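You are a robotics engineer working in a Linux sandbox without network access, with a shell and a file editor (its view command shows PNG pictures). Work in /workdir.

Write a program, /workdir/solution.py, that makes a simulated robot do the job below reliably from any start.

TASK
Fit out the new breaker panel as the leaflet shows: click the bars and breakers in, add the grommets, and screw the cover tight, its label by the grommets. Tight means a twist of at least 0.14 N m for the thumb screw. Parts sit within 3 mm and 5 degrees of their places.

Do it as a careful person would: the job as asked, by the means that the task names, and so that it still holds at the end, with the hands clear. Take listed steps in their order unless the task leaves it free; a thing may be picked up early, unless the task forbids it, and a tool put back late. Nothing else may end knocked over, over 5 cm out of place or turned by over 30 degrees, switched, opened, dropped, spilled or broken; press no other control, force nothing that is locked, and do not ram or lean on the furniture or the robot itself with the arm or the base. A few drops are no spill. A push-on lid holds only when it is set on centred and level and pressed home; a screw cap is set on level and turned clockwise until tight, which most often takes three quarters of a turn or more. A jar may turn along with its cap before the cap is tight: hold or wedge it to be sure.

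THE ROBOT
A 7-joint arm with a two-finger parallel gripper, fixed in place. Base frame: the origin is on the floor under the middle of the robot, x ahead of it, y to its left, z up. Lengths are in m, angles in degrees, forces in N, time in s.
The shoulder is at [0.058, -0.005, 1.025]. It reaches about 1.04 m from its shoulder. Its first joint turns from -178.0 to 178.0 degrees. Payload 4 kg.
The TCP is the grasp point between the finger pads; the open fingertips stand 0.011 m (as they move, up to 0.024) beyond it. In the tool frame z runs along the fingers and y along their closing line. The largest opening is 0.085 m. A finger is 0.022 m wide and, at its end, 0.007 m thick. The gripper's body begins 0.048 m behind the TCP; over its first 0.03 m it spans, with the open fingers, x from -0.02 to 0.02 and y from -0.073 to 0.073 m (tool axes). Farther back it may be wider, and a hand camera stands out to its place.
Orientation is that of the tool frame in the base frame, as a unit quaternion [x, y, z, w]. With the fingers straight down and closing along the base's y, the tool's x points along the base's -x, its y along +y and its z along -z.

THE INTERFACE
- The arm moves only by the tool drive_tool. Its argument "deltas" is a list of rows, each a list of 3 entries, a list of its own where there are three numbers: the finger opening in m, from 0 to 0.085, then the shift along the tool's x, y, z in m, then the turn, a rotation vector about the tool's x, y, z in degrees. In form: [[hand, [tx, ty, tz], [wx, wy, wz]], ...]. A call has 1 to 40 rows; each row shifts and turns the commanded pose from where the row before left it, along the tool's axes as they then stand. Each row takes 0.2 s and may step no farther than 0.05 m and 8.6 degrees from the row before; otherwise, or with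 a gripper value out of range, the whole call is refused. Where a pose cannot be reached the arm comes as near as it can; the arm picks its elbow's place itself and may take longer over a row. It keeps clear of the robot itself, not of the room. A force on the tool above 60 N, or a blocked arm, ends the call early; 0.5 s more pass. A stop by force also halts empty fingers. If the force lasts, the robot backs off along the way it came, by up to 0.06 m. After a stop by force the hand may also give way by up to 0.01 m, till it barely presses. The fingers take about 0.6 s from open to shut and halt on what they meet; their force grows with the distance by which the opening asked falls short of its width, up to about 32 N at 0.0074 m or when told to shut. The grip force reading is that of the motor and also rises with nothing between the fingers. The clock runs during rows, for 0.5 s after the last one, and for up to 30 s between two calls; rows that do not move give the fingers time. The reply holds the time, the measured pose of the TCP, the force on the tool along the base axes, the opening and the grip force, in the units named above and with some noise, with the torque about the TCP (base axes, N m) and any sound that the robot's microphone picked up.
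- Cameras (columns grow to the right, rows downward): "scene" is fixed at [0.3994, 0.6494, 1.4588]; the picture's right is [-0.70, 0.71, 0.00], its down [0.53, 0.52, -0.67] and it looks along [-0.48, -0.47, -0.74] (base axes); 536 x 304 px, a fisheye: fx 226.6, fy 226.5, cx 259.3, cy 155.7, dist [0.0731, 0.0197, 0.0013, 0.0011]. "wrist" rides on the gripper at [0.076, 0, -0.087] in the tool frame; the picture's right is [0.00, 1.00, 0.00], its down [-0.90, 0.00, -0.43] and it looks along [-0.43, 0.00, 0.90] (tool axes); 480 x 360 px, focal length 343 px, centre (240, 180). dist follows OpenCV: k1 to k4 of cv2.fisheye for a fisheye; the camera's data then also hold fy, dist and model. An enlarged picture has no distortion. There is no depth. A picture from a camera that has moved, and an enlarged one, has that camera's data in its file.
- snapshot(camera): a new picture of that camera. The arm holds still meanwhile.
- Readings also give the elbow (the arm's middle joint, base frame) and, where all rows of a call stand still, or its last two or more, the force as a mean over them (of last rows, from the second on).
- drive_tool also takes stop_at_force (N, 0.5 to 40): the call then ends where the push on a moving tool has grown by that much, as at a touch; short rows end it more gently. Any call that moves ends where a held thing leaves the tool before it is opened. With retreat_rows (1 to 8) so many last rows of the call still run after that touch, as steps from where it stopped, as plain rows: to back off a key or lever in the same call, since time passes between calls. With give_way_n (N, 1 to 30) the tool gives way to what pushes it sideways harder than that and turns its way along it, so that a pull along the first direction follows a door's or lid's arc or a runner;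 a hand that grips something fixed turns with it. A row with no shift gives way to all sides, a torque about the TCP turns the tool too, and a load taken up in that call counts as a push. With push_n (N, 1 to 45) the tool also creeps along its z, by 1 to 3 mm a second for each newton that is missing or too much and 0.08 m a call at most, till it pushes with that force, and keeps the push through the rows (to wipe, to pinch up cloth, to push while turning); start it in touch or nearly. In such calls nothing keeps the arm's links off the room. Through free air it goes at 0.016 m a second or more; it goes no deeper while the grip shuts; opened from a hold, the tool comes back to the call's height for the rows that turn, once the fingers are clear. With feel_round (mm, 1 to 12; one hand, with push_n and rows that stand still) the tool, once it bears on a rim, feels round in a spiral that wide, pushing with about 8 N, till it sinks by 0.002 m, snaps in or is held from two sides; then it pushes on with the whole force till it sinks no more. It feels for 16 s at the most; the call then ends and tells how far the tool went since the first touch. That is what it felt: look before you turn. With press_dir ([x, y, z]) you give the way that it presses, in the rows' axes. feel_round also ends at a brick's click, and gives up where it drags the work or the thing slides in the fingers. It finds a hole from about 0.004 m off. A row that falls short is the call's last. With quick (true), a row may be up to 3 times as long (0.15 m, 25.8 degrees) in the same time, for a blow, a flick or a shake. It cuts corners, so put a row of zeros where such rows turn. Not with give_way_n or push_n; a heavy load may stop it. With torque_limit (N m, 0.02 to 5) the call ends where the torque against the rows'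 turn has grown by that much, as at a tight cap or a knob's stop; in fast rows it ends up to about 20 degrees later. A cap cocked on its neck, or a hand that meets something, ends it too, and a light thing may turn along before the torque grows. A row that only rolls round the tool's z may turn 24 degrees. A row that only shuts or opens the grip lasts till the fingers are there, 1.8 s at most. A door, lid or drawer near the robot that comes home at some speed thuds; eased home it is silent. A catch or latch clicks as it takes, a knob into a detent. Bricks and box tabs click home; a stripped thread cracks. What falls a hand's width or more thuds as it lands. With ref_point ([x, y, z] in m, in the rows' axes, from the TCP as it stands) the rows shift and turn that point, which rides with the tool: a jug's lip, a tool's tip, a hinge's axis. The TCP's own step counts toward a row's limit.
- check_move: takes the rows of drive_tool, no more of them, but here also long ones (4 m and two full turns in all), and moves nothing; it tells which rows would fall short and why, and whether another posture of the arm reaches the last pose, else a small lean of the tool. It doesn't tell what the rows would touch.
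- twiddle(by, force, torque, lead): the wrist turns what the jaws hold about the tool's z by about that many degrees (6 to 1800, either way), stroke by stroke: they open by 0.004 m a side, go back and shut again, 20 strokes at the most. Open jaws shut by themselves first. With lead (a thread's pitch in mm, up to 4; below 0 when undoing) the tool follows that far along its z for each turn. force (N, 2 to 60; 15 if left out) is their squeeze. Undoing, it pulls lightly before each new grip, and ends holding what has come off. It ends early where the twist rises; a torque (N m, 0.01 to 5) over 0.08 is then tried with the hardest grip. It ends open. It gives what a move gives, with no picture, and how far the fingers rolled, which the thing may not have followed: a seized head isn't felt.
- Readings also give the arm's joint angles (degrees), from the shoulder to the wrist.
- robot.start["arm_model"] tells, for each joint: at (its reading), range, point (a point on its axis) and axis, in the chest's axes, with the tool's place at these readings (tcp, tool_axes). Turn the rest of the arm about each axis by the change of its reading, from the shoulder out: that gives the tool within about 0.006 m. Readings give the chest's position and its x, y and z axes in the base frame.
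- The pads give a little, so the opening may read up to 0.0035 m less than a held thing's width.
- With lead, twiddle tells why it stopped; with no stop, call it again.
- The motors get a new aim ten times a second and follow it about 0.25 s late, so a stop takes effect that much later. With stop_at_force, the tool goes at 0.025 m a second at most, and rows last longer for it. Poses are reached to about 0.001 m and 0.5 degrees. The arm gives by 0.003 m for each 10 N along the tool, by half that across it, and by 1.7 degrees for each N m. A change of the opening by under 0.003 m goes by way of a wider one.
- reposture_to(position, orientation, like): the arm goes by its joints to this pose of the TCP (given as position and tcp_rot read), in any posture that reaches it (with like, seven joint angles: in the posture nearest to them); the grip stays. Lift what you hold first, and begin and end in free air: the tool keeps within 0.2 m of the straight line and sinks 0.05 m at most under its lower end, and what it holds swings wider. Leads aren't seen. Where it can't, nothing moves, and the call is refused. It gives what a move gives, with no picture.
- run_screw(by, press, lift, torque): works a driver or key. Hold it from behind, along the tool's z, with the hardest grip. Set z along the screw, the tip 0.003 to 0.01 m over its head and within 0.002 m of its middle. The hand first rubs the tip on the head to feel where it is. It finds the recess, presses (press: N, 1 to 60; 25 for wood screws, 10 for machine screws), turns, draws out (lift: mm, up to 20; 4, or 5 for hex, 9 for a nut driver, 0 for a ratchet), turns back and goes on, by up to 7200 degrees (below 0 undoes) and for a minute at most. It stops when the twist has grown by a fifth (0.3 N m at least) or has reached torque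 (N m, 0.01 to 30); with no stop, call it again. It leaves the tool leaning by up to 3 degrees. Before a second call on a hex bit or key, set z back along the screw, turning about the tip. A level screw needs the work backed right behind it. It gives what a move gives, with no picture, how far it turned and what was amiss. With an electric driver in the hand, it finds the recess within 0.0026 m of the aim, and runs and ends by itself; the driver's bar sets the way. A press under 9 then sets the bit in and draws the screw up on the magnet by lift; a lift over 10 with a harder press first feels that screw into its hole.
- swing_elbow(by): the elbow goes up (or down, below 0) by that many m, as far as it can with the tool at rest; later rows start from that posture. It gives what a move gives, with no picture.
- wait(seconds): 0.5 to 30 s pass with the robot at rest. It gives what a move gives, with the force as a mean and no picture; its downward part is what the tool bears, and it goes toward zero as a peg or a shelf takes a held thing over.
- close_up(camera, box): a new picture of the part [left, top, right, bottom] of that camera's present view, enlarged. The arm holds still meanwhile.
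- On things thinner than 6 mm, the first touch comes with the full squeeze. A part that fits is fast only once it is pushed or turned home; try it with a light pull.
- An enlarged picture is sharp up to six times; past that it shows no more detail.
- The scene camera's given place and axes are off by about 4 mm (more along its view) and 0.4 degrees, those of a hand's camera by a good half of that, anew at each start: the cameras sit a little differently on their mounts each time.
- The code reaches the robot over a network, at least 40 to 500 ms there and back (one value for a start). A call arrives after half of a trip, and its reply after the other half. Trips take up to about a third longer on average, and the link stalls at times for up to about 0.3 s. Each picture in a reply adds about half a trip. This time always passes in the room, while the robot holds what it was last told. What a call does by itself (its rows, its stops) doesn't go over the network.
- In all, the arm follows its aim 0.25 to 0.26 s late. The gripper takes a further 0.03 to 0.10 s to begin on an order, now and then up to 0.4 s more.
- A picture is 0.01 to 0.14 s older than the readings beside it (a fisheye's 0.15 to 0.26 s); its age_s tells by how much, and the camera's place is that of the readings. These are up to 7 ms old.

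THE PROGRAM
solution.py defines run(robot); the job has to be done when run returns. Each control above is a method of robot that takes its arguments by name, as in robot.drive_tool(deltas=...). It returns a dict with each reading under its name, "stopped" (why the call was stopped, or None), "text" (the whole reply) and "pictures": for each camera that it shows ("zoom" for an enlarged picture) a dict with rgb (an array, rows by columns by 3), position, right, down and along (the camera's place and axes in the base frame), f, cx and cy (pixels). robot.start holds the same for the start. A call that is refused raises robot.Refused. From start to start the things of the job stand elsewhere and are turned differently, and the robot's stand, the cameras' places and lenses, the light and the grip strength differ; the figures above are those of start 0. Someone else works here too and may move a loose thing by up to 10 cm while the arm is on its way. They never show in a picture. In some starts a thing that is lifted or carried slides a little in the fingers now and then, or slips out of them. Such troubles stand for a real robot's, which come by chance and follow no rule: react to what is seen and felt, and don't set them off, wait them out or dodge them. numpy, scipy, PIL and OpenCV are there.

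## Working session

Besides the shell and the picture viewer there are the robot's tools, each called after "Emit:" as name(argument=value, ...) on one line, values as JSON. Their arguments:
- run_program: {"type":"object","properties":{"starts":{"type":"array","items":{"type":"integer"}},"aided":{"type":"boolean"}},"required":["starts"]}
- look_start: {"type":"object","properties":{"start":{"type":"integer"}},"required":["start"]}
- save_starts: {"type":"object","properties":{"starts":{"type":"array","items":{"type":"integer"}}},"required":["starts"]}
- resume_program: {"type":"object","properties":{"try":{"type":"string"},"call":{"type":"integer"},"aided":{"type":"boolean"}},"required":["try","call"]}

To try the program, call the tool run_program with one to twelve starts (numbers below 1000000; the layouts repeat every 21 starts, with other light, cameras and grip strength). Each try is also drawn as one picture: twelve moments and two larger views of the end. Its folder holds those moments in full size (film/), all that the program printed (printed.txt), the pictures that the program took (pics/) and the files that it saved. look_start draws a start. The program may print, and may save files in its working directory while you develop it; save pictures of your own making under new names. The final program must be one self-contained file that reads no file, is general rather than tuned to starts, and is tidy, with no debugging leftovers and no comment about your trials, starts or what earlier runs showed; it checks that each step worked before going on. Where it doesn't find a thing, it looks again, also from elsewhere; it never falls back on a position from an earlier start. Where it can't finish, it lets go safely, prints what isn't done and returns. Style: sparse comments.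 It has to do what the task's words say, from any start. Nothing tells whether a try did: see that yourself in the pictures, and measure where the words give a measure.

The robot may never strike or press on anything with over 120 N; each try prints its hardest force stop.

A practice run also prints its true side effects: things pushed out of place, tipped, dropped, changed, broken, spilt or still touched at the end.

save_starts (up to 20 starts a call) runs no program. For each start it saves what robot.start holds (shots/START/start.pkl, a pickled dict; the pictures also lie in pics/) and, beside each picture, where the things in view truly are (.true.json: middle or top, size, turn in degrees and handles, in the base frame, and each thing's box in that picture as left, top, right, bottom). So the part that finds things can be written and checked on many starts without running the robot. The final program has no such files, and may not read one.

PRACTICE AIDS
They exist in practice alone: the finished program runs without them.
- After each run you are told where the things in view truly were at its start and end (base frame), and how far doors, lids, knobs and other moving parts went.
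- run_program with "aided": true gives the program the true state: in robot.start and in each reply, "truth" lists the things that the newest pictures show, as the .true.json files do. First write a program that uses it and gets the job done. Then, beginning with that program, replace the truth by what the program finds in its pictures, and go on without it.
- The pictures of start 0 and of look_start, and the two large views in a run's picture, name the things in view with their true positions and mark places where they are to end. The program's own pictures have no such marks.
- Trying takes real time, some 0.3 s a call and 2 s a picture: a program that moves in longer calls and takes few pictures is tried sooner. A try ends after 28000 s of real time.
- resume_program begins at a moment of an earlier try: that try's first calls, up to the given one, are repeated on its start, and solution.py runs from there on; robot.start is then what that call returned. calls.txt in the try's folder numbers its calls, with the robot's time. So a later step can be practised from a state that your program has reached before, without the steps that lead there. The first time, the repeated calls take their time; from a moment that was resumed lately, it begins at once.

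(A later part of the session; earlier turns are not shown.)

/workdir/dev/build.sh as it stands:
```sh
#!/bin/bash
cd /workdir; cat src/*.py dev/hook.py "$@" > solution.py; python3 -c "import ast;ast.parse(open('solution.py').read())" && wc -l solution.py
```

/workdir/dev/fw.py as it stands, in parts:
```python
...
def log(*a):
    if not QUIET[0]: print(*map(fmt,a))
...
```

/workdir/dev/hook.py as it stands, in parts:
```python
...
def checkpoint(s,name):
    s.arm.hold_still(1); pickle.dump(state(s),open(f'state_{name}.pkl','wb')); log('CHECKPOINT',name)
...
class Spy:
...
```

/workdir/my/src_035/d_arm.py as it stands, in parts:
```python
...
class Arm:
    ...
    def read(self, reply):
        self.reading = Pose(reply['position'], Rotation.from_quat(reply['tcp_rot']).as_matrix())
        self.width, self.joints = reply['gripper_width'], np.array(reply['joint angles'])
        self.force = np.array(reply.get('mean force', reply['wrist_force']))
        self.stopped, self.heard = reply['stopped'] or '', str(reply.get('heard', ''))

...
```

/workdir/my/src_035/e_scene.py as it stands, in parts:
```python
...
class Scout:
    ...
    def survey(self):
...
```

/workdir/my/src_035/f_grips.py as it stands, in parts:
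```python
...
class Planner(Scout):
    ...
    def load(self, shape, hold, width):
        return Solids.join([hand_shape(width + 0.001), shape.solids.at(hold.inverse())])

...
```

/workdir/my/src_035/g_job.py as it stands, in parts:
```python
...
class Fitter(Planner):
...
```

View /workdir/my/m.png

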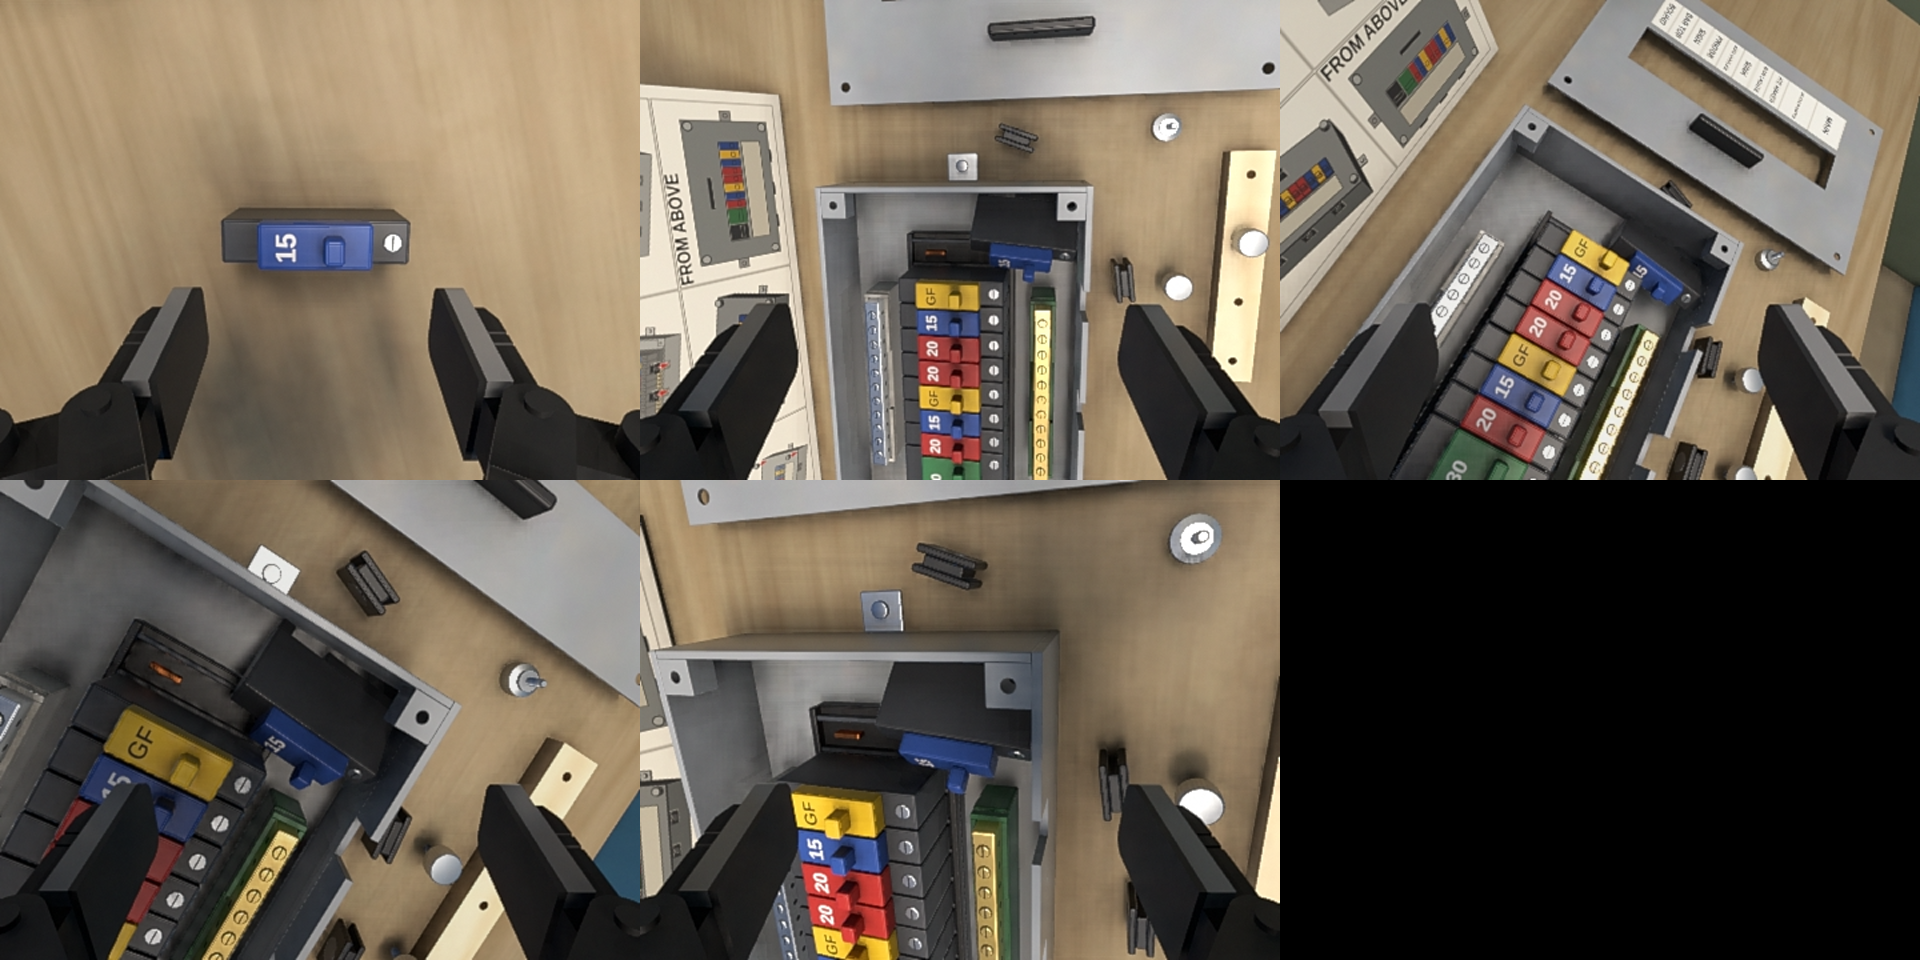

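View /workdir/my/m2.png

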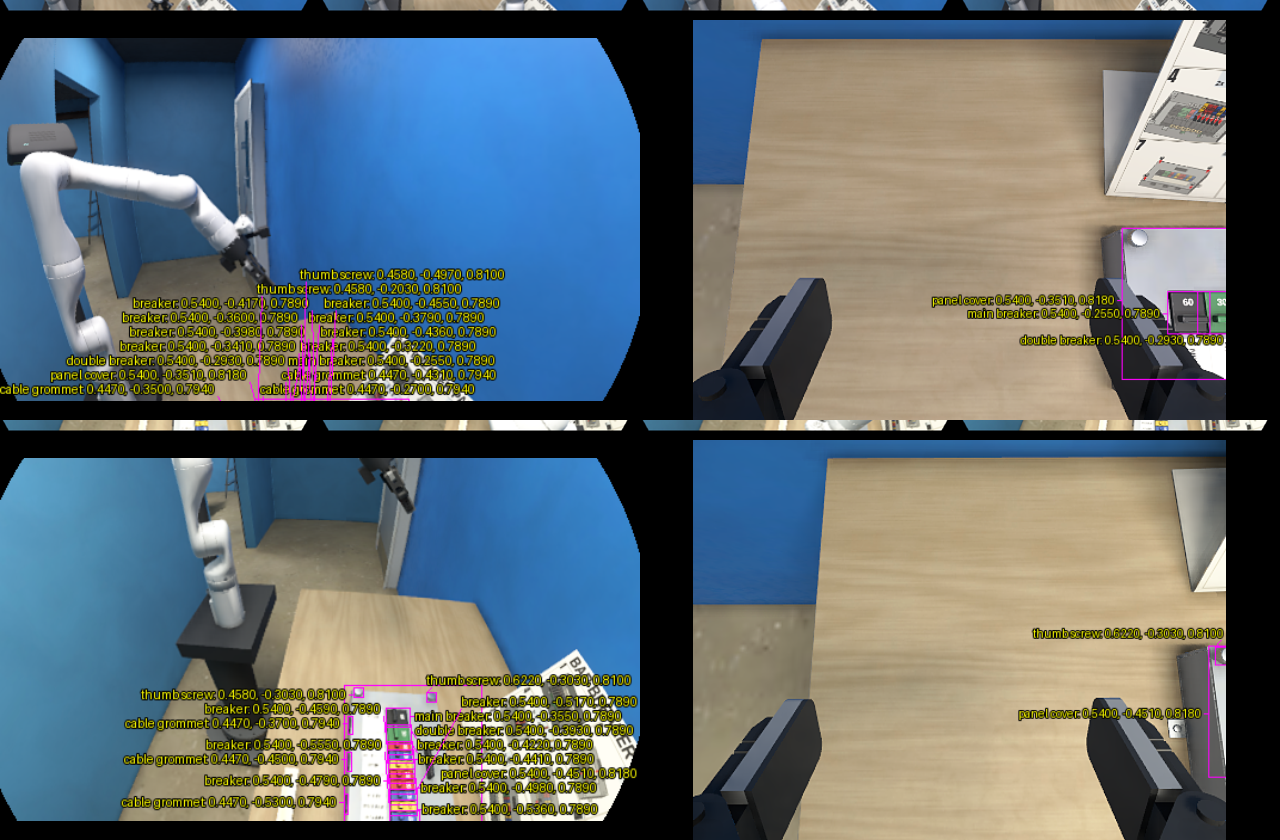

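```bash
cd /workdir && sed -n 150,443p src/e_scene.py
```

```text
        """Takes the empty hand to a pose."""
        arm = self.arm
        for _ in range(3):
            stops = self.way(end, hand_shape(max(arm.opening, arm.width)), self.solids())
            if stops is None:
                return False
            if arm.move(*stops, settle=settle):
                return True
            log('travel stopped', arm.stopped)
            if arm.stopped != 'fell short':
                arm.move(arm.aim.backed(0.02).raised(0.01))
        return False

    def viewpoints(self, target, distance, leans, others=()):
        """Clear poses that look at the target, the handiest and most unlike the other views first."""
        arm = self.arm
        poses = Pose.stack([arm.viewpoint(target, distance, heading, lean, roll) for lean in leans
                            for heading in range(0, 360, 30) for roll in range(0, 360 if lean else 1, 45)])
        strain, world = arm.strain(poses), self.solids()
        room = gaps(hand_shape(arm.opening), poses, world, 0.04).min(1)
        keep = (strain < 0.7) & (room > 0.016)
        poses, cost = poses[keep], (strain + 20 * (0.04 - room))[keep]
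        eyes = (poses * arm.lens).p
        cost += np.linalg.norm(poses.p - arm.aim.p, axis=1) + angle_of(poses.R @ arm.aim.R.T) / 150
        cost += np.abs(arm.posture(poses)[0][:, 6] - arm.joints[6]) / 400
        for view in others:
            cost += 1.5 * np.maximum(1 - between(eyes - target, view.pose.p - target) / 45, 0)
        cost += [3 * (world.distances(np.linspace(target + UP * 0.012, eye, 12)[2:]).min() < 0.002) for eye in eyes]
        return [poses[i] for i in np.argsort(cost)]

    def look_at(self, target, distance, leans=(15, 30), others=()):
        for extra in (0, 0.07, 0.15):
            for pose in self.viewpoints(target, distance + extra, leans + (40, 50) * (extra > 0), others)[:4]:
                if self.travel(pose):
                    return self.arm.picture()
        return self.arm.picture()

    def unfold(self):
        """Brings the arm into the elbow-up posture that the plans assume."""
        arm = self.arm
        heading = np.degrees(np.arctan2(*(arm.pose.p - arm.shoulder)[1::-1]))
        pose = self.overview(np.clip(heading, -35, 15))
        if abs(arm.joints[2]) > 8 and abs(arm.joints[0] - heading) > 90 or not arm.move(pose):
            arm.reposture(pose)
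        if abs(arm.joints[2]) > 8:
            arm.reposture(pose)

    def overview(self, heading):
        return self.arm.viewpoint(np.r_[about(2, heading)[:2, 0] * 0.66, self.table], 0.52, heading, 12)

    def fit_panel(self, views):
        for view in views:
            view.expect(Solids.of([(-3000, 3000, -3000, 3000, 0, self.table / MM, WOOD)]))
        found = Evidence(PANEL, views, self.random).search(
            lambda n: about(2, self.random.uniform(0, 360, n)), Floor(self.table), lambda p: p[:, 0] > 0.1, 5000)
        slack = (0.01, 0.01, 0.003, 0.005, 0.005, 0.1)
        fits = [align(PANEL, pose, views, slack, (8, 5, 3, 2, 1.5, 1)) for pose in found[:3]]
        if not fits:
            return None, 0
        best = max(fits, key=lambda fit: fit[1].mean())[0]
        fits += [align(PANEL, best * Pose([x * PITCH * MM, 0, 0]), views, slack, (4, 3, 2, 1)) for x in (-1, -0.5, 0.5, 1)]
        return max(((pose, fit.mean()) for pose, fit in fits), key=lambda fit: fit[1])

    def find_panel(self):
        arm = self.arm
        self.unfold()
        here = np.degrees(np.arctan2(*arm.pose.p[1::-1]))
        for heading in sorted((-35, 15), key=lambda h: abs(h - here)) + [-10, -60, 40, -85, 65]:
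            self.travel(self.overview(heading))
            view = arm.picture()
            pose, fit = self.fit_panel([view])
            log('panel fit', fit)
            if fit > 0.6 and view.shows(pose.of(PANEL.corners)).mean() > 0.7:
                self.panel, arm.tone = pose, view.tone
                views = self.calibrate(view)
                if views:
                    return views
                self.panel, self.table, arm.mount, arm.bias = None, TABLE_HEIGHT, Pose(), EYE
        raise Failure("the panel's box was not found")

    def calibrate(self, first):
        """Measures the box and the camera's seat on the hand together, from unlike views."""
        arm, views = self.arm, [first]
        for _ in range(5):
            poses = self.viewpoints(self.on_panel(0, 0, 40), 0.31, (10, 25, 38), views)
            unlike = [min(angle_of(pose.R @ view.tool.R.T) for view in views) for pose in poses]
            for i in sorted(range(len(poses)), key=lambda i: i / len(poses) - min(unlike[i], 80) / 60)[:6]:
                if self.travel(poses[i], settle=3):
                    views.append(arm.picture())
                    break
        slack = (0.01, 0.01, 0.003, 0.002, 0.002, 0.1)
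        for reaches in ((10, 7, 5, 4, 3, 3), (3, 2, 1.5, 1, 0.7, 0.5, 0.5)):
            pose, fit = align(PANEL, self.panel, views, slack, reaches, calibrate=True)
            self.panel = Pose(pose.p, about(2, pose.yaw))
        self.table, arm.tone = self.panel.p[2] - 0.0004, np.median([view.tone for view in views], 0)
        log('calibrated', fit.mean(), self.panel.p, self.panel.yaw, arm.mount.p * 1000, turn_vector(arm.mount.R), turn_vector(arm.bias))
        arm.aim = arm.pose
        return views if fit.mean() > 0.72 else None

    def evidence(self, shape, views, *without):
        world, loose = self.scenery(*without), {thing.shape for thing in self.things if not thing.fast}
        rivals = [other for kind in KINDS if shape in kind for other in kind if other is not shape and other in loose]
        return Evidence(shape, [view.expect(world, self.panel) for view in views], self.random, rivals)

    def levels(self):
        """The heights on which things can lie flat: the bench's, and the cover's once it is on."""
        return np.array([self.table] + [t.pose.p[2] + 0.003 for t in self.things if t.shape is COVER and t.placed])

    def settled(self, shape, pose):
        level = min(self.levels(), key=lambda level: abs(pose.of(shape.corners)[:, 2].min() - level))
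        return shape.levelled(pose, level) or pose

    def slack(self, shape, pose):
        if shape in (COVER, LEAFLET) or np.abs(pose.of(shape.corners)[:, 2].min() - self.levels()).min() > 1e-4:
            return FREE
        return (0.01, 0.01, 0.003) + FLAT[3:] if shape is SCREW and pose.R[2, 2] > 0.99 else FLAT

    def sight(self, evidence, pose, twins=()):
        """The best fit of the shape near the pose, or near one of its twins."""
        shape, slack = evidence.shape, self.slack(evidence.shape, pose)
        found = [Sighting(evidence, pose, slack, (12, 8, 5, 4) * (shape in (COVER, LEAFLET)) + (3, 2, 1.5, 1, 0.7))]
        for twin in [found[0].pose * twin for twin in twins]:
            if slack is not FREE:
                twin = shape.resting(*twin.of(shape.middle)[:2], self.table, twin.R)
            found.append(Sighting(evidence, twin, slack, (2, 1.5, 1, 0.7)))
        return max(found, key=lambda sighting: sighting.merit)

    def take_stock(self, views):
        """Looks in the pictures for all that is not found yet, standing as it is set out; gives the doubtful spots."""
        doubts = []
        for shape, _ in STOCK:
            wanted = [thing for thing in self.things if thing.shape is shape and thing.pose is None]
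            if not wanted:
                continue
            evidence, spread = self.evidence(shape, views), 6 if shape in FIXTURES else 180
            poses = evidence.search(lambda n: about(2, self.panel.yaw + self.random.uniform(-spread, spread, n)) @ shape.rests[0],
                                    Floor(self.table + 0.012 * (shape is COVER)), lambda p: self.from_edge(p) > -0.03,
                                    1500 * len(wanted) + 1000, 3 * len(wanted) + 2)
            found = [self.sight(evidence, pose, [twin for twin in shape.twins if twin.R[2, 2] > 0.9]) for pose in poses]
            for seen in sorted(found, key=lambda seen: -seen.merit):
                log(' stock', shape.name, self.panel.inverse().of(seen.pose.p) / MM, seen.fit, seen.colour, seen.edge, seen.merit, seen.share, self.intrusion(shape, seen.pose) / MM, len(wanted) and seen.sound and seen.merit > 0.2 and self.intrusion(shape, seen.pose) < 0.004)
                if wanted and seen.merit > 0.1 and self.intrusion(shape, seen.pose) < 0.004:
                    if seen.sound and seen.merit > 0.2:
                        wanted.pop(0).pose = seen.pose
                    elif seen.fit > 0.45 and seen.colour > 0.1 and not seen.mistaken and shape not in FIXTURES:
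                        doubts.append((shape, seen.pose.of(shape.middle)))
        return doubts

    def intrusion(self, shape, pose, *without):
        """How deep the shape would stand in the box or in a known thing; screws stand in the strip and in the corners."""
        others = [PANEL.solids.at(self.panel)] + [thing.shape.solids.at(thing.pose) for thing in self.known(*without)]
        return -gaps(shape.solids[:1] if shape is SCREW else shape.solids, Pose.stack([pose]), Solids.join(others)).min()

    def lost(self):
        return [thing for thing in self.things if thing.pose is None and thing.shape not in FIXTURES]

    def clear_up(self, doubts):
        for shape, spot in doubts[:5]:
            if any(thing.shape is shape for thing in self.lost()):
                self.take_stock(self.look_twice(spot, 0.2 + shape.radius))

    def survey(self):
        views = self.find_panel()
        views += [self.look_at(self.on_panel(x, y), distance * MM) for x, y, distance in TOUR]
        views.append(self.look_at(self.on_panel(0, 200, 150), 0.42, (40, 50)))
        self.clear_up(self.take_stock(views))
        for first in range(0, len(WIDE_TOUR), 3):
            if self.lost():
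                more = [self.look_at(self.on_panel(x, y), distance * MM, (10, 20))
                        for x, y, distance in WIDE_TOUR[first:first + 3]]
                self.clear_up(self.take_stock(views[:6] + more))
        self.surveyed = True

    def any_turns(self, shape, flat):
        """A source of random turns; many are square to the box, as things in it often lie."""
        def turns(n):
            random = self.random
            yaws = self.panel.yaw + 90 * random.integers(4, size=n) + random.normal(size=n) * random.choice((6, 60, 60), n)
            R = about(2, yaws) @ shape.rests[random.integers(len(shape.rests), size=n)]
            return R if flat else turn(random.normal(size=(n, 3)) * random.choice((8, 30, 60), (n, 1)) * [1, 1, 0]) @ R
        return turns

    def polish(self, evidence, seen):
        """Jolts a sighting or turns it over and fits it anew, to get out of a nearly right pose."""
        shape, random = evidence.shape, self.random
        for flip in ([shape.turned(Pose(), R) for R in [EYE] + HALF_TURNS[2:]] + shape.twins) * 5:
            jolted = shape.turned(seen.pose * flip, turn(random.normal(size=3) * 8)).moved(random.normal(size=3) * 0.003)
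            seen = max(seen, Sighting(evidence, jolted, FREE, (6, 4, 3, 2, 1.5, 1, 0.7)), key=lambda seen: seen.merit)
        return self.sight(evidence, self.settled(shape, seen.pose))

    def hunt(self, thing, views, centre, radius):
        """Sightings of a thing that may lie in any way, on the bench or on other things; the best first."""
        shape, evidence = thing.shape, self.evidence(thing.shape, views, thing)

        def within(points):
            return np.linalg.norm((points - centre)[:, :2], axis=1) < radius

        def on_cover(points):
            return within(points) & (np.abs(self.panel.inverse().of(points)[:, :2]) < (0.18, 0.115)).all(1)

        def best_of(found):
            found = [seen for seen in found if not seen.mistaken and self.intrusion(shape, seen.pose, thing) < 0.012]
            return sorted(found, key=lambda seen: -seen.merit)

        def sightings(poses):
            return [self.sight(evidence, self.settled(shape, pose), shape.twins) for pose in poses]

        heaps, found = Floor(self.table, self.solids(thing), centre), []
        for level, area in zip(self.levels(), (within, on_cover)):
            found += sightings(evidence.search(self.any_turns(shape, True), Floor(level), area, 12000, 8)[:3])
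        for key in [shape.key] + [shape.solids.colour[0]] * 2:
            found += sightings(evidence.search(self.any_turns(shape, False), heaps, within, 30000, 10, True, key)[:5])
            found = best_of(found)
            found = best_of([self.polish(evidence, seen) for seen in found[:1]] + found)
            if found and found[0].sound and found[0].fit > 0.7:
                break
        log(*[f'\n    hunt {shape.name} {fmt(self.panel.inverse().of(seen.pose.of(shape.middle)) / MM)} {fmt(seen.pose.R[2])} {fmt(np.array([seen.fit, seen.colour, seen.edge, seen.merit, seen.share]) * 100)} {fmt(self.intrusion(shape, seen.pose, thing) / MM)}' for seen in found[:4]])
        return found

    def look_twice(self, target, distance, others=()):
        first = self.look_at(target, distance, (15, 25), others)
        return [first, self.look_at(target, distance, (15, 25), [*others, first])]

    def follow_fixture(self, thing, views):
        """Fits a fixture anew where it may have been pushed."""
        evidence, was = self.evidence(thing.shape, views, thing), thing.pose
        best = Sighting(evidence, was, FLAT, (3, 2, 1.5, 1))
        log(' fixture', thing.shape.name, best.share, best.fit, best.colour, best.edge, best.merit)
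        if best.share > 0.2 and not best.sound:
            floor = Floor(was.of(thing.shape.corners)[:, 2].min())
            for pose in evidence.search(lambda n: about(2, self.random.uniform(-20, 20, n)) @ was.R, floor,
                                        lambda p: np.linalg.norm(p - was.p, axis=1) < thing.shape.radius + 0.15, 6000):
                seen = Sighting(evidence, pose, FLAT, (12, 8, 5, 4, 3, 2, 1.5, 1))
                log('   new', (seen.pose.p - was.p) @ self.panel.R / MM, seen.share, seen.fit, seen.colour, seen.edge, seen.merit, seen.sound)
                if seen.sound and seen.merit > best.merit + 0.03 and np.linalg.norm(seen.pose.p - was.p) < 0.12:
                    thing.pose, best = seen.pose, seen

    def review(self, views, centre, radius, *without):
        """Gives up the places of parts near the centre that the pictures no longer bear out."""
        for thing in self.known(*without):
            if thing.shape in FIXTURES:
                if len(views) > 1 and thing.shape.solids.at(thing.pose).distances(centre[None]).min() < radius / 2:
                    self.follow_fixture(thing, views)
            elif not thing.fast and np.linalg.norm(thing.middle - centre) < radius \
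                    and any(view.shows(thing.middle, 25) for view in views):
                seen = Sighting(self.evidence(thing.shape, views, thing), thing.pose, FLAT, (3, 2, 1.5, 1))
                log(' review', thing.shape.name, len(views), seen.share, seen.fit, seen.colour, seen.edge, (seen.pose.p - thing.pose.p) / MM)
                if seen.share > 0.2 * len(views) and (seen.fit < 0.42 and seen.edge < 0.2 or seen.lead < -0.2):
                    thing.lose()

    def pin_down(self, thing, rough):
        """Looks at a rough sighting from ever more sides, till the pictures bear it out or belie it."""
        shape, views = thing.shape, []
        for _ in range(3):
            thing.pose = rough.pose
            views += self.look_twice(thing.middle, 0.17 + shape.radius, views)
            found = self.hunt(thing, views, thing.middle, 0.05 + shape.radius)
            found.append(self.sight(self.evidence(shape, views, thing), rough.pose, shape.twins))
            rough = max(found, key=lambda seen: seen.merit)
            keep(self, 'found' if rough.sound else 'rough', views[-1], shape, rough.pose)
            if rough.sound and rough.merit > 0.05 * len(views):
                thing.pose, thing.views = rough.pose, views
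                return True
            if not rough.likely:
                break
        thing.pose = None
        return False

    def seek(self, thing):
        """Finds a lost thing: first round where it was, then all over the bench. A lost cover may hide other things."""
        self.arm.grip(0.085)
        spots, seen = [np.r_[thing.last[:2], self.table + 0.03]] * 3 if thing.last is not None else [], []
        for i, spot in enumerate(spots + [self.on_panel(x, y, 30) for x, y, _ in WIDE_TOUR]):
            views = self.look_twice(spot, 0.3 + thing.shape.radius, seen if i < len(spots) else ())
            seen = seen * (i < len(spots)) + views
            if thing.shape is not COVER:
                self.review(views, spot, 0.25)
            for rough in [rough for rough in self.hunt(thing, seen, spot, 0.2) if rough.likely][:1]:
                if self.pin_down(thing, rough):
                    if thing.shape is COVER:
                        self.review(views, spot, 0.25, thing)
                    return
        raise Failure(f'a {thing.shape.name} is nowhere to be found')

    def measure(self, thing):
        """Measures a thing from two sides."""
        views = self.look_twice(thing.middle, 0.2 + thing.shape.radius)
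        seen = self.sight(self.evidence(thing.shape, views, thing), thing.pose)
        log(' measure', thing.shape.name, seen.fit, seen.colour, seen.edge, (seen.pose.p - thing.pose.p) @ self.panel.R / MM, turn_vector(seen.pose.R @ thing.pose.R.T) @ self.panel.R)
        keep(self, 'measure', views[-1], thing.shape, seen.pose)
        if not seen.sound:
            thing.lose()
            raise Mishap(f'the {thing.shape.name} is not where it was')
        thing.pose, thing.views = seen.pose, views
```

```bash
cd /workdir && sed -n 118,148p src/f_grips.py; grep -n "PANEL\b\|^BUS\|^SEAT\|RIM\|def hand_shape\|def fingertip\|def breaker" -A0 src/b_shapes.py; sed -n '/^def breaker/,/^$/p;/^def hand_shape/,/^$/p;/^def fingertip/,/^$/p;/^PANEL/,/^[A-Z]/p' src/b_shapes.py; grep -l "s245_before" dev/*.py; cat dev/vis.py | head -40
```

```text
            live = (strain < 0.97) & (widths == width)
            room[live] = self.room(tools[live], width, world, opened)
        costs = 1.5 * strain ** 2 + 2 * (1 + tools.R[:, 2, 2]) + (np.maximum(0.005 - room, 0) / 0.0035) ** 2
        for miss in self.misses:
            alike = np.abs(np.sum(tools.R * miss.R, 1)).min(1) > 0.93
            costs += 1.5 * alike * (np.linalg.norm(tools.p - miss.p, axis=1) < 0.015)
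        return np.where(room > 0.0008, costs, np.inf)

    def options(self, shape, poses, world, lean=70, lift=0.05, among=True):
        """The cost of every grip at each pose and symmetry."""
        grips = grips_of(shape)
        frames = poses.R[:, None] @ shape.same
        down, askew = [frames[..., 2, :] @ grips.poses.R[..., i].T for i in (2, 1)]
        n, i, g = index = np.nonzero((-down > np.cos(np.radians(lean))) & (np.abs(askew) < 0.8) & among)
        tools = shape.turned(poses[n], shape.same[i]) * grips.poses[g]
        costs = np.full(down.shape, np.inf)
        costs[index] = grips.cost[g] + 4 * askew[index] ** 2 + self.awkwardness(tools, grips.width[g], world, lift)
        return costs

    def free_spots(self, thing, world):
        """Handy places of the bench: two with room for the thing all round, and a tighter one."""
        spots = np.array([self.on_panel(x, y, 12) for x in range(-600, 601, 25) for y in range(-200, 351, 25)])
        lying = world[world.corners()[..., 2].max(1) > self.table + 0.002]
        room = np.minimum(lying.distances(spots).min(1), self.from_edge(spots) - 0.03)
        cost = 2 * np.linalg.norm(spots - thing.middle, axis=1)
        cost += 6 * np.maximum(np.abs(np.linalg.norm((spots - self.arm.shoulder)[:, :2], axis=1) - 0.53) - 0.04, 0)
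        for need, weight in (thing.shape.radius, 25), (thing.shape.radius, 25), (0.02, 10):
            best = spots[np.argmin(cost + weight * np.maximum(0.07 + need - room, 0) + 100 * (room < need + 0.01))]
            cost += 10 * (np.linalg.norm(spots - best, axis=1) < 0.12)
            yield best

110:RIM, BUS, SEAT, NOTCH, PITCH = 66, 14, 32, 42, 19
--
118:    rows = [(-160, 160, -95, 95, 1, 6, GREY), (-160, 160, 91, 95, 1, RIM, GREY), (-160, 160, -95, -91, 1, NOTCH, GREY),
--
120:    rows += mirrored(156, 160, -95, 95, 1, RIM, GREY, y=(1,)) + mirrored(138, 156, 73, 91, 51, RIM, GREY)
121:    rows += mirrored(10.5, 69.5, -95, -91, NOTCH, RIM, GREY, y=(1,)) + mirrored(90.5, 160, -95, -91, NOTCH, RIM, GREY, y=(1,))
--
129:    marks = [row for x, y in HOLES for row in ring((x, y, RIM), 2.75, count=12)]
--
133:def breaker_shape(name, poles, colour):
--
159:PANEL = panel_shape()
--
177:def fingertip(opening):
--
183:def hand_shape(opening):
def breaker_shape(name, poles, colour):
    w, t = poles * PITCH / 2 - 0.5, 5 if poles == 1 else 14.5
    top = [(-w, w, -22, 22, 49.5, 60, colour), (-t, t, -11.8, -3.8, 60, 70, colour)]
    looks = [(-w, w, -38, 38, 9, 49.5, BLACK)] + top
    for x in (np.arange(poles) - (poles - 1) / 2) * PITCH:
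        looks += [(x - 7.5, x + 7.5, *ys, 0.5, 9, BLACK) for ys in ((-38, 10), (30, 38))] + [disc(x, -31, 3.6, 49.5, 49.7, STEEL)]
    return Shape(name, [(-w, w, -38, 38, 0, 49.5, BLACK)] + top, colour, 5, rests=SIDES[:5], looks=looks, bevel=1.3,
                 twins=[(0, about(2, 180))])

PANEL = panel_shape()
GROUND_BAR, NEUTRAL_BAR = bar_shape('ground bar', BRASS), bar_shape('neutral bar', STEEL)
def fingertip(opening):
    """How far the fingertips stand beyond the TCP."""
    return np.interp(opening, [0, 0.02, 0.03, 0.044, 0.06, 0.072, 0.085],
                     [0.0243, 0.0243, 0.0236, 0.0219, 0.0187, 0.0154, 0.0109])

def hand_shape(opening):
    """The first four blocks are the fingers' ends."""
    y, z = opening / 2 / MM, fingertip(opening) / MM
    rows = mirrored(-11, 11, y, y + 7.5, z - 6, z, BLACK, x=(1,)) + mirrored(-11, 11, y, y + 13, z - 42, z - 6, BLACK, x=(1,))
    rows += mirrored(-15, 15, y + 2, y + 31, z - 58, z - 42, BLACK, x=(1,))
    rows += mirrored(-20, 20, max(y - 12, 0), max(y + 31, 50), -48, z - 50, BLACK, x=(1,))
    reach = max(y + 31, 63)
    rows += [(-20, 20, -reach, reach, -93, -48, BLACK), (-56, -30, -16, 16, -120, -77, BLACK),
             (35, 99, -15, 15, -122, -77, BLACK), (30, 80, -49, 49, -172, -123, BLACK),
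             (-37, 37, -37, 37, -150, -90, BLACK), (-45, 45, -45, 45, -355, -150, BLACK)]
    return Solids.of(rows)

dev/x9.py
import numpy as np, cv2, json, glob
from PIL import Image
from scipy.spatial.transform import Rotation as Rot
from scipy.optimize import least_squares
def load(f):
    d=json.load(open(f[:-4]+'.json')); d['rgb']=np.array(Image.open(f).convert('RGB')); d['file']=f
    return d
def cam(d, m=np.zeros(6)):
    R=np.array([d['right'],d['down'],d['along']],float).T
    u,_,v=np.linalg.svd(R); R=u@v
    return np.array(d['position'])+R@m[:3], R@Rot.from_rotvec(m[3:6]).as_matrix()
def proj(d,P,m=np.zeros(6)):
    p,R=cam(d,m); q=(np.asarray(P,float)-p)@R
    if d.get('model')=='fisheye':
        r=np.hypot(q[...,0],q[...,1]); t=np.arctan2(r,q[...,2]); k=d['dist']
        td=t*(1+k[0]*t**2+k[1]*t**4+k[2]*t**6+k[3]*t**8)
        return np.stack([d['f']*td*q[...,0]/r+d['cx'],d['fy']*td*q[...,1]/r+d['cy']],-1)-0.5
    return np.stack([d['f']*q[...,0]/q[...,2]+d['cx'],d['f']*q[...,1]/q[...,2]+d['cy']],-1)-0.5
def ray(d,uv,m=np.zeros(6)):
    p,R=cam(d,m); uv=np.asarray(uv,float)+0.5
    v=np.stack([(uv[...,0]-d['cx'])/d['f'],(uv[...,1]-d['cy'])/d['f'],np.ones(uv.shape[:-1])],-1)@R.T
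    return p,v/np.linalg.norm(v,axis=-1,keepdims=True)
def onz(d,uv,z,m=np.zeros(6)):
    p,v=ray(d,uv,m); return p+v*((z-p[2])/v[...,2])[...,None]
def plane(d,o,ex,ey,xr,yr,res,m=np.zeros(6)):
    xs=np.arange(xr[0],xr[1],res)+res/2; ys=np.arange(yr[1],yr[0],-res)-res/2
    X,Y=np.meshgrid(xs,ys); P=np.asarray(o)+X[...,None]*np.asarray(ex)+Y[...,None]*np.asarray(ey)
    uv=proj(d,P,m).astype(np.float32)
    return cv2.remap(d['rgb'],uv[...,0],uv[...,1],cv2.INTER_CUBIC)
def grid(im,xr,yr,res,step=0.01,lab=1):
    im=im.copy(); h,w=im.shape[:2]
    for k in range(int(np.ceil(xr[0]/step)),int(np.floor(xr[1]/step))+1):
        x=int(round((k*step-xr[0])/res))
        if 0<=x<w:
            im[::3,x]=(0,255,255)
            if k%lab==0: cv2.putText(im,'%g'%round(k*step*1000,1),(x+1,10),0,0.35,(255,0,255),1)
    for k in range(int(np.ceil(yr[0]/step)),int(np.floor(yr[1]/step))+1):
        y=int(round((yr[1]-k*step)/res))
        if 0<=y<h:
            im[y,::3]=(0,255,255)
```

```bash
cd /workdir && sed -n 108,132p src/b_shapes.py; ls -t dev | head -12; ls -t my | head -30; cat dev/t90.py | head -40; cat dev/lib1.py | head -60; ls shots | tr '\n' ' ' | cut -c1-400
```

```text
RIM, BUS, SEAT, NOTCH, PITCH = 66, 14, 32, 42, 19
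HANDLE = (-35, 35, 48, 56, 3, 25)
HOLES = [(i * 147, j * 82) for i, j in ((-1, -1), (1, 1), (1, -1), (-1, 1))]
SIDES = [EYE, about(1, 90), about(1, -90), about(0, 90), about(0, -90), about(0, 180)]
HALF_TURNS = [EYE, about(2, 180), about(0, 180), about(1, 180)]


def panel_shape():
    rows = [(-160, 160, -95, 95, 1, 6, GREY), (-160, 160, 91, 95, 1, RIM, GREY), (-160, 160, -95, -91, 1, NOTCH, GREY),
            (-115, 115, -42.7, 42.7, 6, BUS, BLACK)]
    rows += mirrored(156, 160, -95, 95, 1, RIM, GREY, y=(1,)) + mirrored(138, 156, 73, 91, 51, RIM, GREY)
    rows += mirrored(10.5, 69.5, -95, -91, NOTCH, RIM, GREY, y=(1,)) + mirrored(90.5, 160, -95, -91, NOTCH, RIM, GREY, y=(1,))
    rows += mirrored(-118, 118, 39.3, 42.7, 6, 20.3, BLACK, x=(1,)) + mirrored(160, 182, -12, 12, 0, 3, STEEL, y=(1,))
    rows += [disc(x, 0, 5, 3, 5, STEEL) for x in (-172, 172)]
    for y, colour in ((65, WHITE), (-65, GREEN)):
        rows += [(-73.5, 73.5, y - 9.5, y + 9.5, 6, SEAT, colour)]
        for wall in ((70.5, 73.5, y - 9.5, y + 9.5), (25, 73.5, y - 9.5, y - 6.5), (25, 73.5, y + 6.5, y + 9.5)):
            rows += mirrored(*wall, SEAT, 37.5, colour, y=(1,))
    paint = [(x - 1.4, x + 1.4, 12.5, 27.5, BUS, 20.5, OTHER) for x in np.arange(-5.5, 6) * PITCH]
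    marks = [row for x, y in HOLES for row in ring((x, y, RIM), 2.75, count=12)]
    return Shape('panel', rows, GREEN, 8, marks, looks=rows + paint)


hook.py
fw.py
t96.py
x9.py
t95.py
t94.py
t93.py
final.py
t92.py
t91.py
ends.py
t90.py
m2.png
m.png
ends.png
src_035
solution_035.py
solution_028.py
s245_after.pkl
s245_before.pkl
m1.png
src_028
src_026
src_020
src_020pre
src_019
src_018
src_018b
src_017
src_016
gt019.pkl
f_rough.py
lay_10.pkl
lay_8.pkl
lay_6.pkl
lay_20.pkl
lay_18.pkl
lay_17.pkl
lay_16.pkl
lay_15.pkl
lay_13.pkl
lay_12.pkl
exec(open('/workdir/dev/fw.py').read())
pf=picfiles('/workdir/runs/026_start220')
im=loadpic(pf[461])['rgb'][290:360,180:330]
a=cv2.resize(im,None,fx=7,fy=7,interpolation=cv2.INTER_CUBIC)
b=cv2.resize(loadpic(pf[453])['rgb'][265:360,130:280],None,fx=7,fy=7,interpolation=cv2.INTER_CUBIC)
save(np.vstack([a,b]))
LOG=open('log.txt','w')
def print(*a):
    LOG.write(' '.join(map(str,a))+'\n'); LOG.flush()
Z=[0,0,0]
def tip(w): return np.interp(w,[0,0.01,0.02,0.044,0.06,0.085],[0.024,0.0244,0.0243,0.0219,0.0187,0.0109])
class Arm2(Arm):
    def __init__(s,r):
        super().__init__(r); s.cp=s.p.copy(); s.cR=s.R.copy()
    def post(s,p,R,**kw):
        r=super().post(p,R,**kw); s.cp=np.array(p,float); s.cR=R; return r
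    def mv(s,p,R=None,grip=None,step=0.045,still=0,tag='',free=True,**kw):
        R=s.cR if R is None else R; p=np.array(p,float)
        if grip is not None: s.grip=grip
        rows=s.rows(p,R,s.cp,s.cR,step=step)+[[s.grip,Z,Z]]*still
        r=s.upd(s.r.drive_tool(deltas=rows,**kw))
        if r['stopped']:
            d=p-s.cp; n=np.linalg.norm(d)
            s.cp=s.cp+d/n*((s.p-s.cp)@d/n) if n>0 else s.cp
        else: s.cp=p; s.cR=R
        if tag is not None: s.show(tag,p,R)
        return r
    def show(s,tag,p=None,R=None):
        r=s.last; p=s.cp if p is None else p; R=s.cR if R is None else R
        extra={k:v for k,v in r.items() if k not in ('stopped','text','t','position','tcp_rot','wrist_force','moment','gripper_width','grip_force','joint angles','elbow',"joints allow a turn about the tool's z of",'chest position','chest axes','pictures','truth')}
        print(tag,'z %.1f'%((s.p[2]-0.74)*1000),'e',np.round((s.p-p)*1000,1),np.round(Rot.from_matrix(s.R@R.T).as_rotvec(degrees=True),1),'F',r['wrist_force'],r['moment'],'w',r['gripper_width'],r['grip_force'],(r['stopped'] or '')[:60],extra or '')
    def fine(s,p,R=None,tol=0.0004):
        s.mv(p,R,still=1,tag=None); R=s.cR
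        for i in range(5):
            e=np.array(p)-s.p
            if np.linalg.norm(e[:2])<tol: break
            s.mv(s.cp+e*0.5,still=1,tag=None)
        s.show('fine %d'%i,np.array(p),R)
0 1 10 108 11 110 111 113 115 118 12 120 121 123 125 126 127 128 129 13 130 131 14 15 150 16 17 18 19 2 245 3 4 45 5 5000 5001 5002 5003 5004 5005 5006 5007 5008 5009 5010 5011 5012 5013 5014 5015 5016 5017 5018 5019 5020 5021 5022 5023 5024 5025 5026 5027 5028 5029 5030 5031 5032 5033 5034 5035 5036 5037 5038 5039 5040 5041 5042 5043 5044 5045 5046 5047 5048 5049 5050 5051 5052 5053 5054 5055 505
```

Emit:
save_starts(starts=[248])

```text
shots/248: start.pkl, pics/000_scene.true.json, pics/000_wrist.true.json
```

```bash
cd /workdir && cat dev/fw.py; cat dev/t93.py | head -40; cat > dev/x10.py <<'E'
def run(robot):
    first='/workdir/shots/248/start.pkl'
    spy=Spy(robot,first); spy.start=pickle.load(open(first,'rb'))
    s=Fitter(spy); s.arm.read(robot.wait(seconds=0.5)); s.arm.aim=s.arm.pose
    try:
        s.survey(); checkpoint(s,'survey')
    except Exception: log(traceback.format_exc())
E
dev/build.sh dev/x10.py; head -3 runs/035_start248/calls.txt
```

```text
import glob, json, pickle, time, sys
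SRC=''.join(open(f).read() for f in sorted(glob.glob('/workdir/src/*.py')))
open('/tmp/src_all.py','w').write(SRC); exec(compile(SRC,'/tmp/src_all.py','exec'))
from PIL import Image
def loadpic(f):
    d=json.load(open(f[:-4]+'.json')); d['rgb']=np.array(Image.open(f).convert('RGB')); return d
def save(im,f='my/m.png'): Image.fromarray(np.asarray(im).astype(np.uint8)).save('/workdir/'+f)
def tile(ims,cols):
    h=max(i.shape[0] for i in ims); w=max(i.shape[1] for i in ims); W=np.zeros((h*((len(ims)+cols-1)//cols),w*cols,3),np.uint8)
    for k,i in enumerate(ims): W[k//cols*h:k//cols*h+i.shape[0],k%cols*w:k%cols*w+i.shape[1]]=i
    return W
class FakeArm:
    def __init__(s): s.mount=Pose(); s.gain=1; s.tone=TABLE_TONE; s.width=0.085; s.lens=Pose([0.076,0,-0.0876],np.array([[0,1,0],[-0.9028,0,-0.43],[-0.43,0,0.9028]]).T)
    def view(s,pic,width=0.085):
        if isinstance(pic,str): pic=loadpic(pic)
        s.pose=s.reading=camera_pose(pic)*s.lens.inverse(); s.bias=EYE; s.width=width; return View(pic,s)
def draw(view,items,k=2,im=None):
    if im is None: im=cv2.resize(view.rgb,None,fx=k,fy=k,interpolation=cv2.INTER_CUBIC)
    for shape,pose,*c in items:
        rows=view.outline(shape,pose)
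        for (u,v) in view.project(pose.of(rows[:,:3]))[0]:
            cv2.circle(im,(int(round((u+.5)*k-.5)),int(round((v+.5)*k-.5))),1 if k>1.5 else 0,c[0] if c else (255,0,255),-1)
    return im
PAL=np.array([(200,160,110),(255,240,190),(130,130,140),(0,0,0),(255,0,0),(0,0,255),(255,255,0),(0,170,0),(255,255,255),(190,130,0),(150,220,255),(255,0,255)],np.uint8)
RUNS=sorted(glob.glob('/workdir/runs/011_start*')+glob.glob('/workdir/runs/012_start*'))
def loadrun(r):
    a=FakeArm(); fs=sorted(glob.glob(r+'/pics/*_wrist.png'))[1:]
    c=pickle.load(open(r+'/cal.pkl','rb')); a.mount=Pose(*c['mount'])
    vs=[a.view(f) for f in fs[-13:]]
    a.tone=np.median([v.tone for v in vs[:6]],0); vs=[a.view(f) for f in fs[-13:]]
    return a,vs,Pose(*c['panel'])
SHAPES={s.name:s for s in list(globals().values()) if isinstance(s,Shape)}
def loaditems(r): return [(SHAPES[n],Pose(p,R)) for n,p,R in pickle.load(open(r+'/items.pkl','rb'))]
np.set_printoptions(suppress=True,linewidth=250,precision=2)
def fmt(a):
    if isinstance(a,(float,np.floating)): return '%.3g'%a
    if isinstance(a,np.ndarray): return '['+' '.join('%.*f'%(1 if np.abs(a).max()>1.01 else 3,x) for x in a.ravel())+']'
    if isinstance(a,list): return '['+' '.join(map(fmt,a))+']'
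    return str(a)
QUIET=[0]
def log(*a):
    if not QUIET[0]: print(*map(fmt,a))
def keep(*a): pass
note=keep
class Dummy:
    Refused=KeyError
    def __init__(s,n): s.start=pickle.load(open(f'/workdir/shots/{n}/start.pkl','rb'))
def job_of(r):
    n=int(r.split('start')[1])%21; s=Fitter(Dummy(n)); items=loaditems(r); s.panel=items[0][1]; s.table=s.panel.p[2]-0.0004; s.surveyed=True
    for sh,p in items[1:]: next(t for t in s.things if t.shape is sh and t.pose is None).pose=p
    return s
def picfiles(r):
    calls=[l.split() for l in open(r+'/calls.txt') if l.split()[0].isdigit()]
    calls=[int(c[0]) for c in calls if c[3] in ('snapshot','close_up')]
    fs=sorted([f for f in glob.glob(r+'/pics/*.png') if not f.split('/')[-1].startswith('000')],key=lambda f:int(f.split('/')[-1].split('_')[0]))
    return dict(zip(calls[len(calls)-len(fs):],fs))
def keeps(r):
    out=[]; f=open(r+'/keep.pkl','rb'); pf=picfiles(r)
    while True:
        try: d=pickle.load(f)
        except EOFError: return out
        d['run']=r; d['file']=pf.get(d['call']) or pf.get(d['call']+1); out.append(d)
def job_from(d,n=None):
    s=Fitter(Dummy(0)); a=s.arm
    s.panel,s.table,a.mount,a.tone,a.opening,a.width,s.surveyed=Pose(*d['panel']),d['table'],Pose(*d['mount']),d['tone'],d['opening'],d['width'],True
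    a.gain=d.get("gain",1); a.shoulder,a.upper,a.fore,a.wrist=d['arm']; a.lens=Pose(*d['lens']); a.reading=Pose(*d['tool']); a.bias=d.get('bias',EYE); a.aim=a.pose
    for t,(n,p,placed) in zip(sorted(s.things,key=lambda t:t.shape.name),sorted(d['things'],key=lambda t:t[0])): t.pose,t.placed=p and Pose(*p),placed
    return s
def view_of(d,s=None):
    s=s or job_from(d); return View(loadpic(d['file']),s.arm)
def ortho2(view,pose,origin,u,v,ulim,vlim,k=8):
    U,V=np.meshgrid(np.arange(ulim[0],ulim[1],1/k),np.arange(vlim[1],vlim[0],-1/k))
    P=(np.array(origin)+U[...,None]*np.array(u)+V[...,None]*np.array(v))*MM
    px=view.project(pose.of(P.reshape(-1,3)))[0].reshape(U.shape+(2,)).astype(np.float32)
    im=cv2.remap(view.rgb,px,None,cv2.INTER_CUBIC)
    for x in range(int(np.ceil(ulim[0]/5)*5),int(ulim[1]),5):
        cv2.line(im,(int((x-ulim[0])*k),0),(int((x-ulim[0])*k),10 if x%10==0 else 5),(255,0,255))
        if x%10==0: cv2.putText(im,str(x),(int((x-ulim[0])*k)+2,18),0,.35,(255,0,255))
    for y in range(int(np.ceil(vlim[0]/5)*5),int(vlim[1]),5):
        cv2.line(im,(0,int((vlim[1]-y)*k)),(10,int((vlim[1]-y)*k)),(255,0,255)); cv2.putText(im,str(y),(12,int((vlim[1]-y)*k)+3),0,.35,(255,0,255))
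    return im
exec(open('/workdir/dev/fw.py').read())
r='/workdir/runs/027_start226'; ks=[]; f=open(r+'/keep.pkl','rb')
while True:
    try: ks.append(pickle.load(f))
    except EOFError: break
d=[k for k in ks if k['call']==232][0]; s=job_from(d)
th=min([t for t in s.things if t.shape is RED_20],key=lambda t:np.linalg.norm(t.pose.p-d['pose'][0]))
print([(round(g[0],2),g[2],g[3]) for g in s.rough_grips(th,s.solids(th))]); print(s.plan_snatch(th))
2299 solution.py
1 4.8 s drive_tool
2 6.8 s reposture_to
3 8.7 s drive_tool
```

Emit:
resume_program(try="035_start248", call=1)

```text
start 248: the program ran to its end; ended at 137 s after 70 calls; force stops 0; side effects: none; picture: runs/037_start248/film.png
truly, at the start (base frame, m): cable grommet middle [0.604, 0.101, 0.752], turned -43.0 degrees; cable grommet middle [0.672, 0.057, 0.752], turned -37.0 degrees; cable grommet middle [0.805, 0.039, 0.752], turned -155.0 degrees; panel cover middle [0.88, -0.06, 0.77], turned 45.0 degrees; neutral bar middle [0.418, 0.175, 0.748], turned 171.0 degrees; ground bar middle [0.529, 0.18, 0.748], turned 125.0 degrees; main breaker middle [0.351, 0.274, 0.775], turned -13.0 degrees; double breaker middle [0.288, 0.367, 0.775], turned -158.0 degrees; breaker middle [0.606, 0.439, 0.775], turned 134.0 degrees; breaker middle [0.505, 0.336, 0.775], turned -44.0 degrees; breaker middle [0.361, 0.458, 0.775], turned -93.0 degrees; breaker middle [0.402, 0.389, 0.775], turned -53.0 degrees; breaker middle [0.426, 0.593, 0.775], turned -14.0 degrees; breaker middle [0.623, 0.525, 0.775], turned -58.0 degrees; breaker middle [0.619, 0.383, 0.775], turned -50.0 degrees; breaker middle [0.496, 0.415, 0.775], turned 144.0 degrees
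truly, at the end (base frame, m): cable grommet middle [0.604, 0.101, 0.752], turned -43.0 degrees; cable grommet middle [0.672, 0.057, 0.752], turned -37.0 degrees; panel cover middle [0.88, -0.06, 0.77], turned 45.0 degrees; neutral bar middle [0.418, 0.175, 0.748], turned 171.0 degrees; ground bar middle [0.529, 0.18, 0.748], turned 125.0 degrees; main breaker middle [0.351, 0.274, 0.775], turned -13.0 degrees; double breaker middle [0.288, 0.367, 0.775], turned -158.0 degrees; breaker middle [0.606, 0.439, 0.775], turned 134.0 degrees; breaker middle [0.505, 0.336, 0.775], turned -44.0 degrees; breaker middle [0.361, 0.458, 0.775], turned -93.0 degrees; breaker middle [0.402, 0.389, 0.775], turned -53.0 degrees; breaker middle [0.426, 0.593, 0.775], turned -14.0 degrees; breaker middle [0.623, 0.525, 0.775], turned -58.0 degrees; breaker middle [0.619, 0.383, 0.775], turned -50.0 degrees; breaker middle [0.496, 0.415, 0.775], turned 144.0 degrees; thumb screw middle [0.584, 0.067, 0.754], turned -66.0 degrees
```

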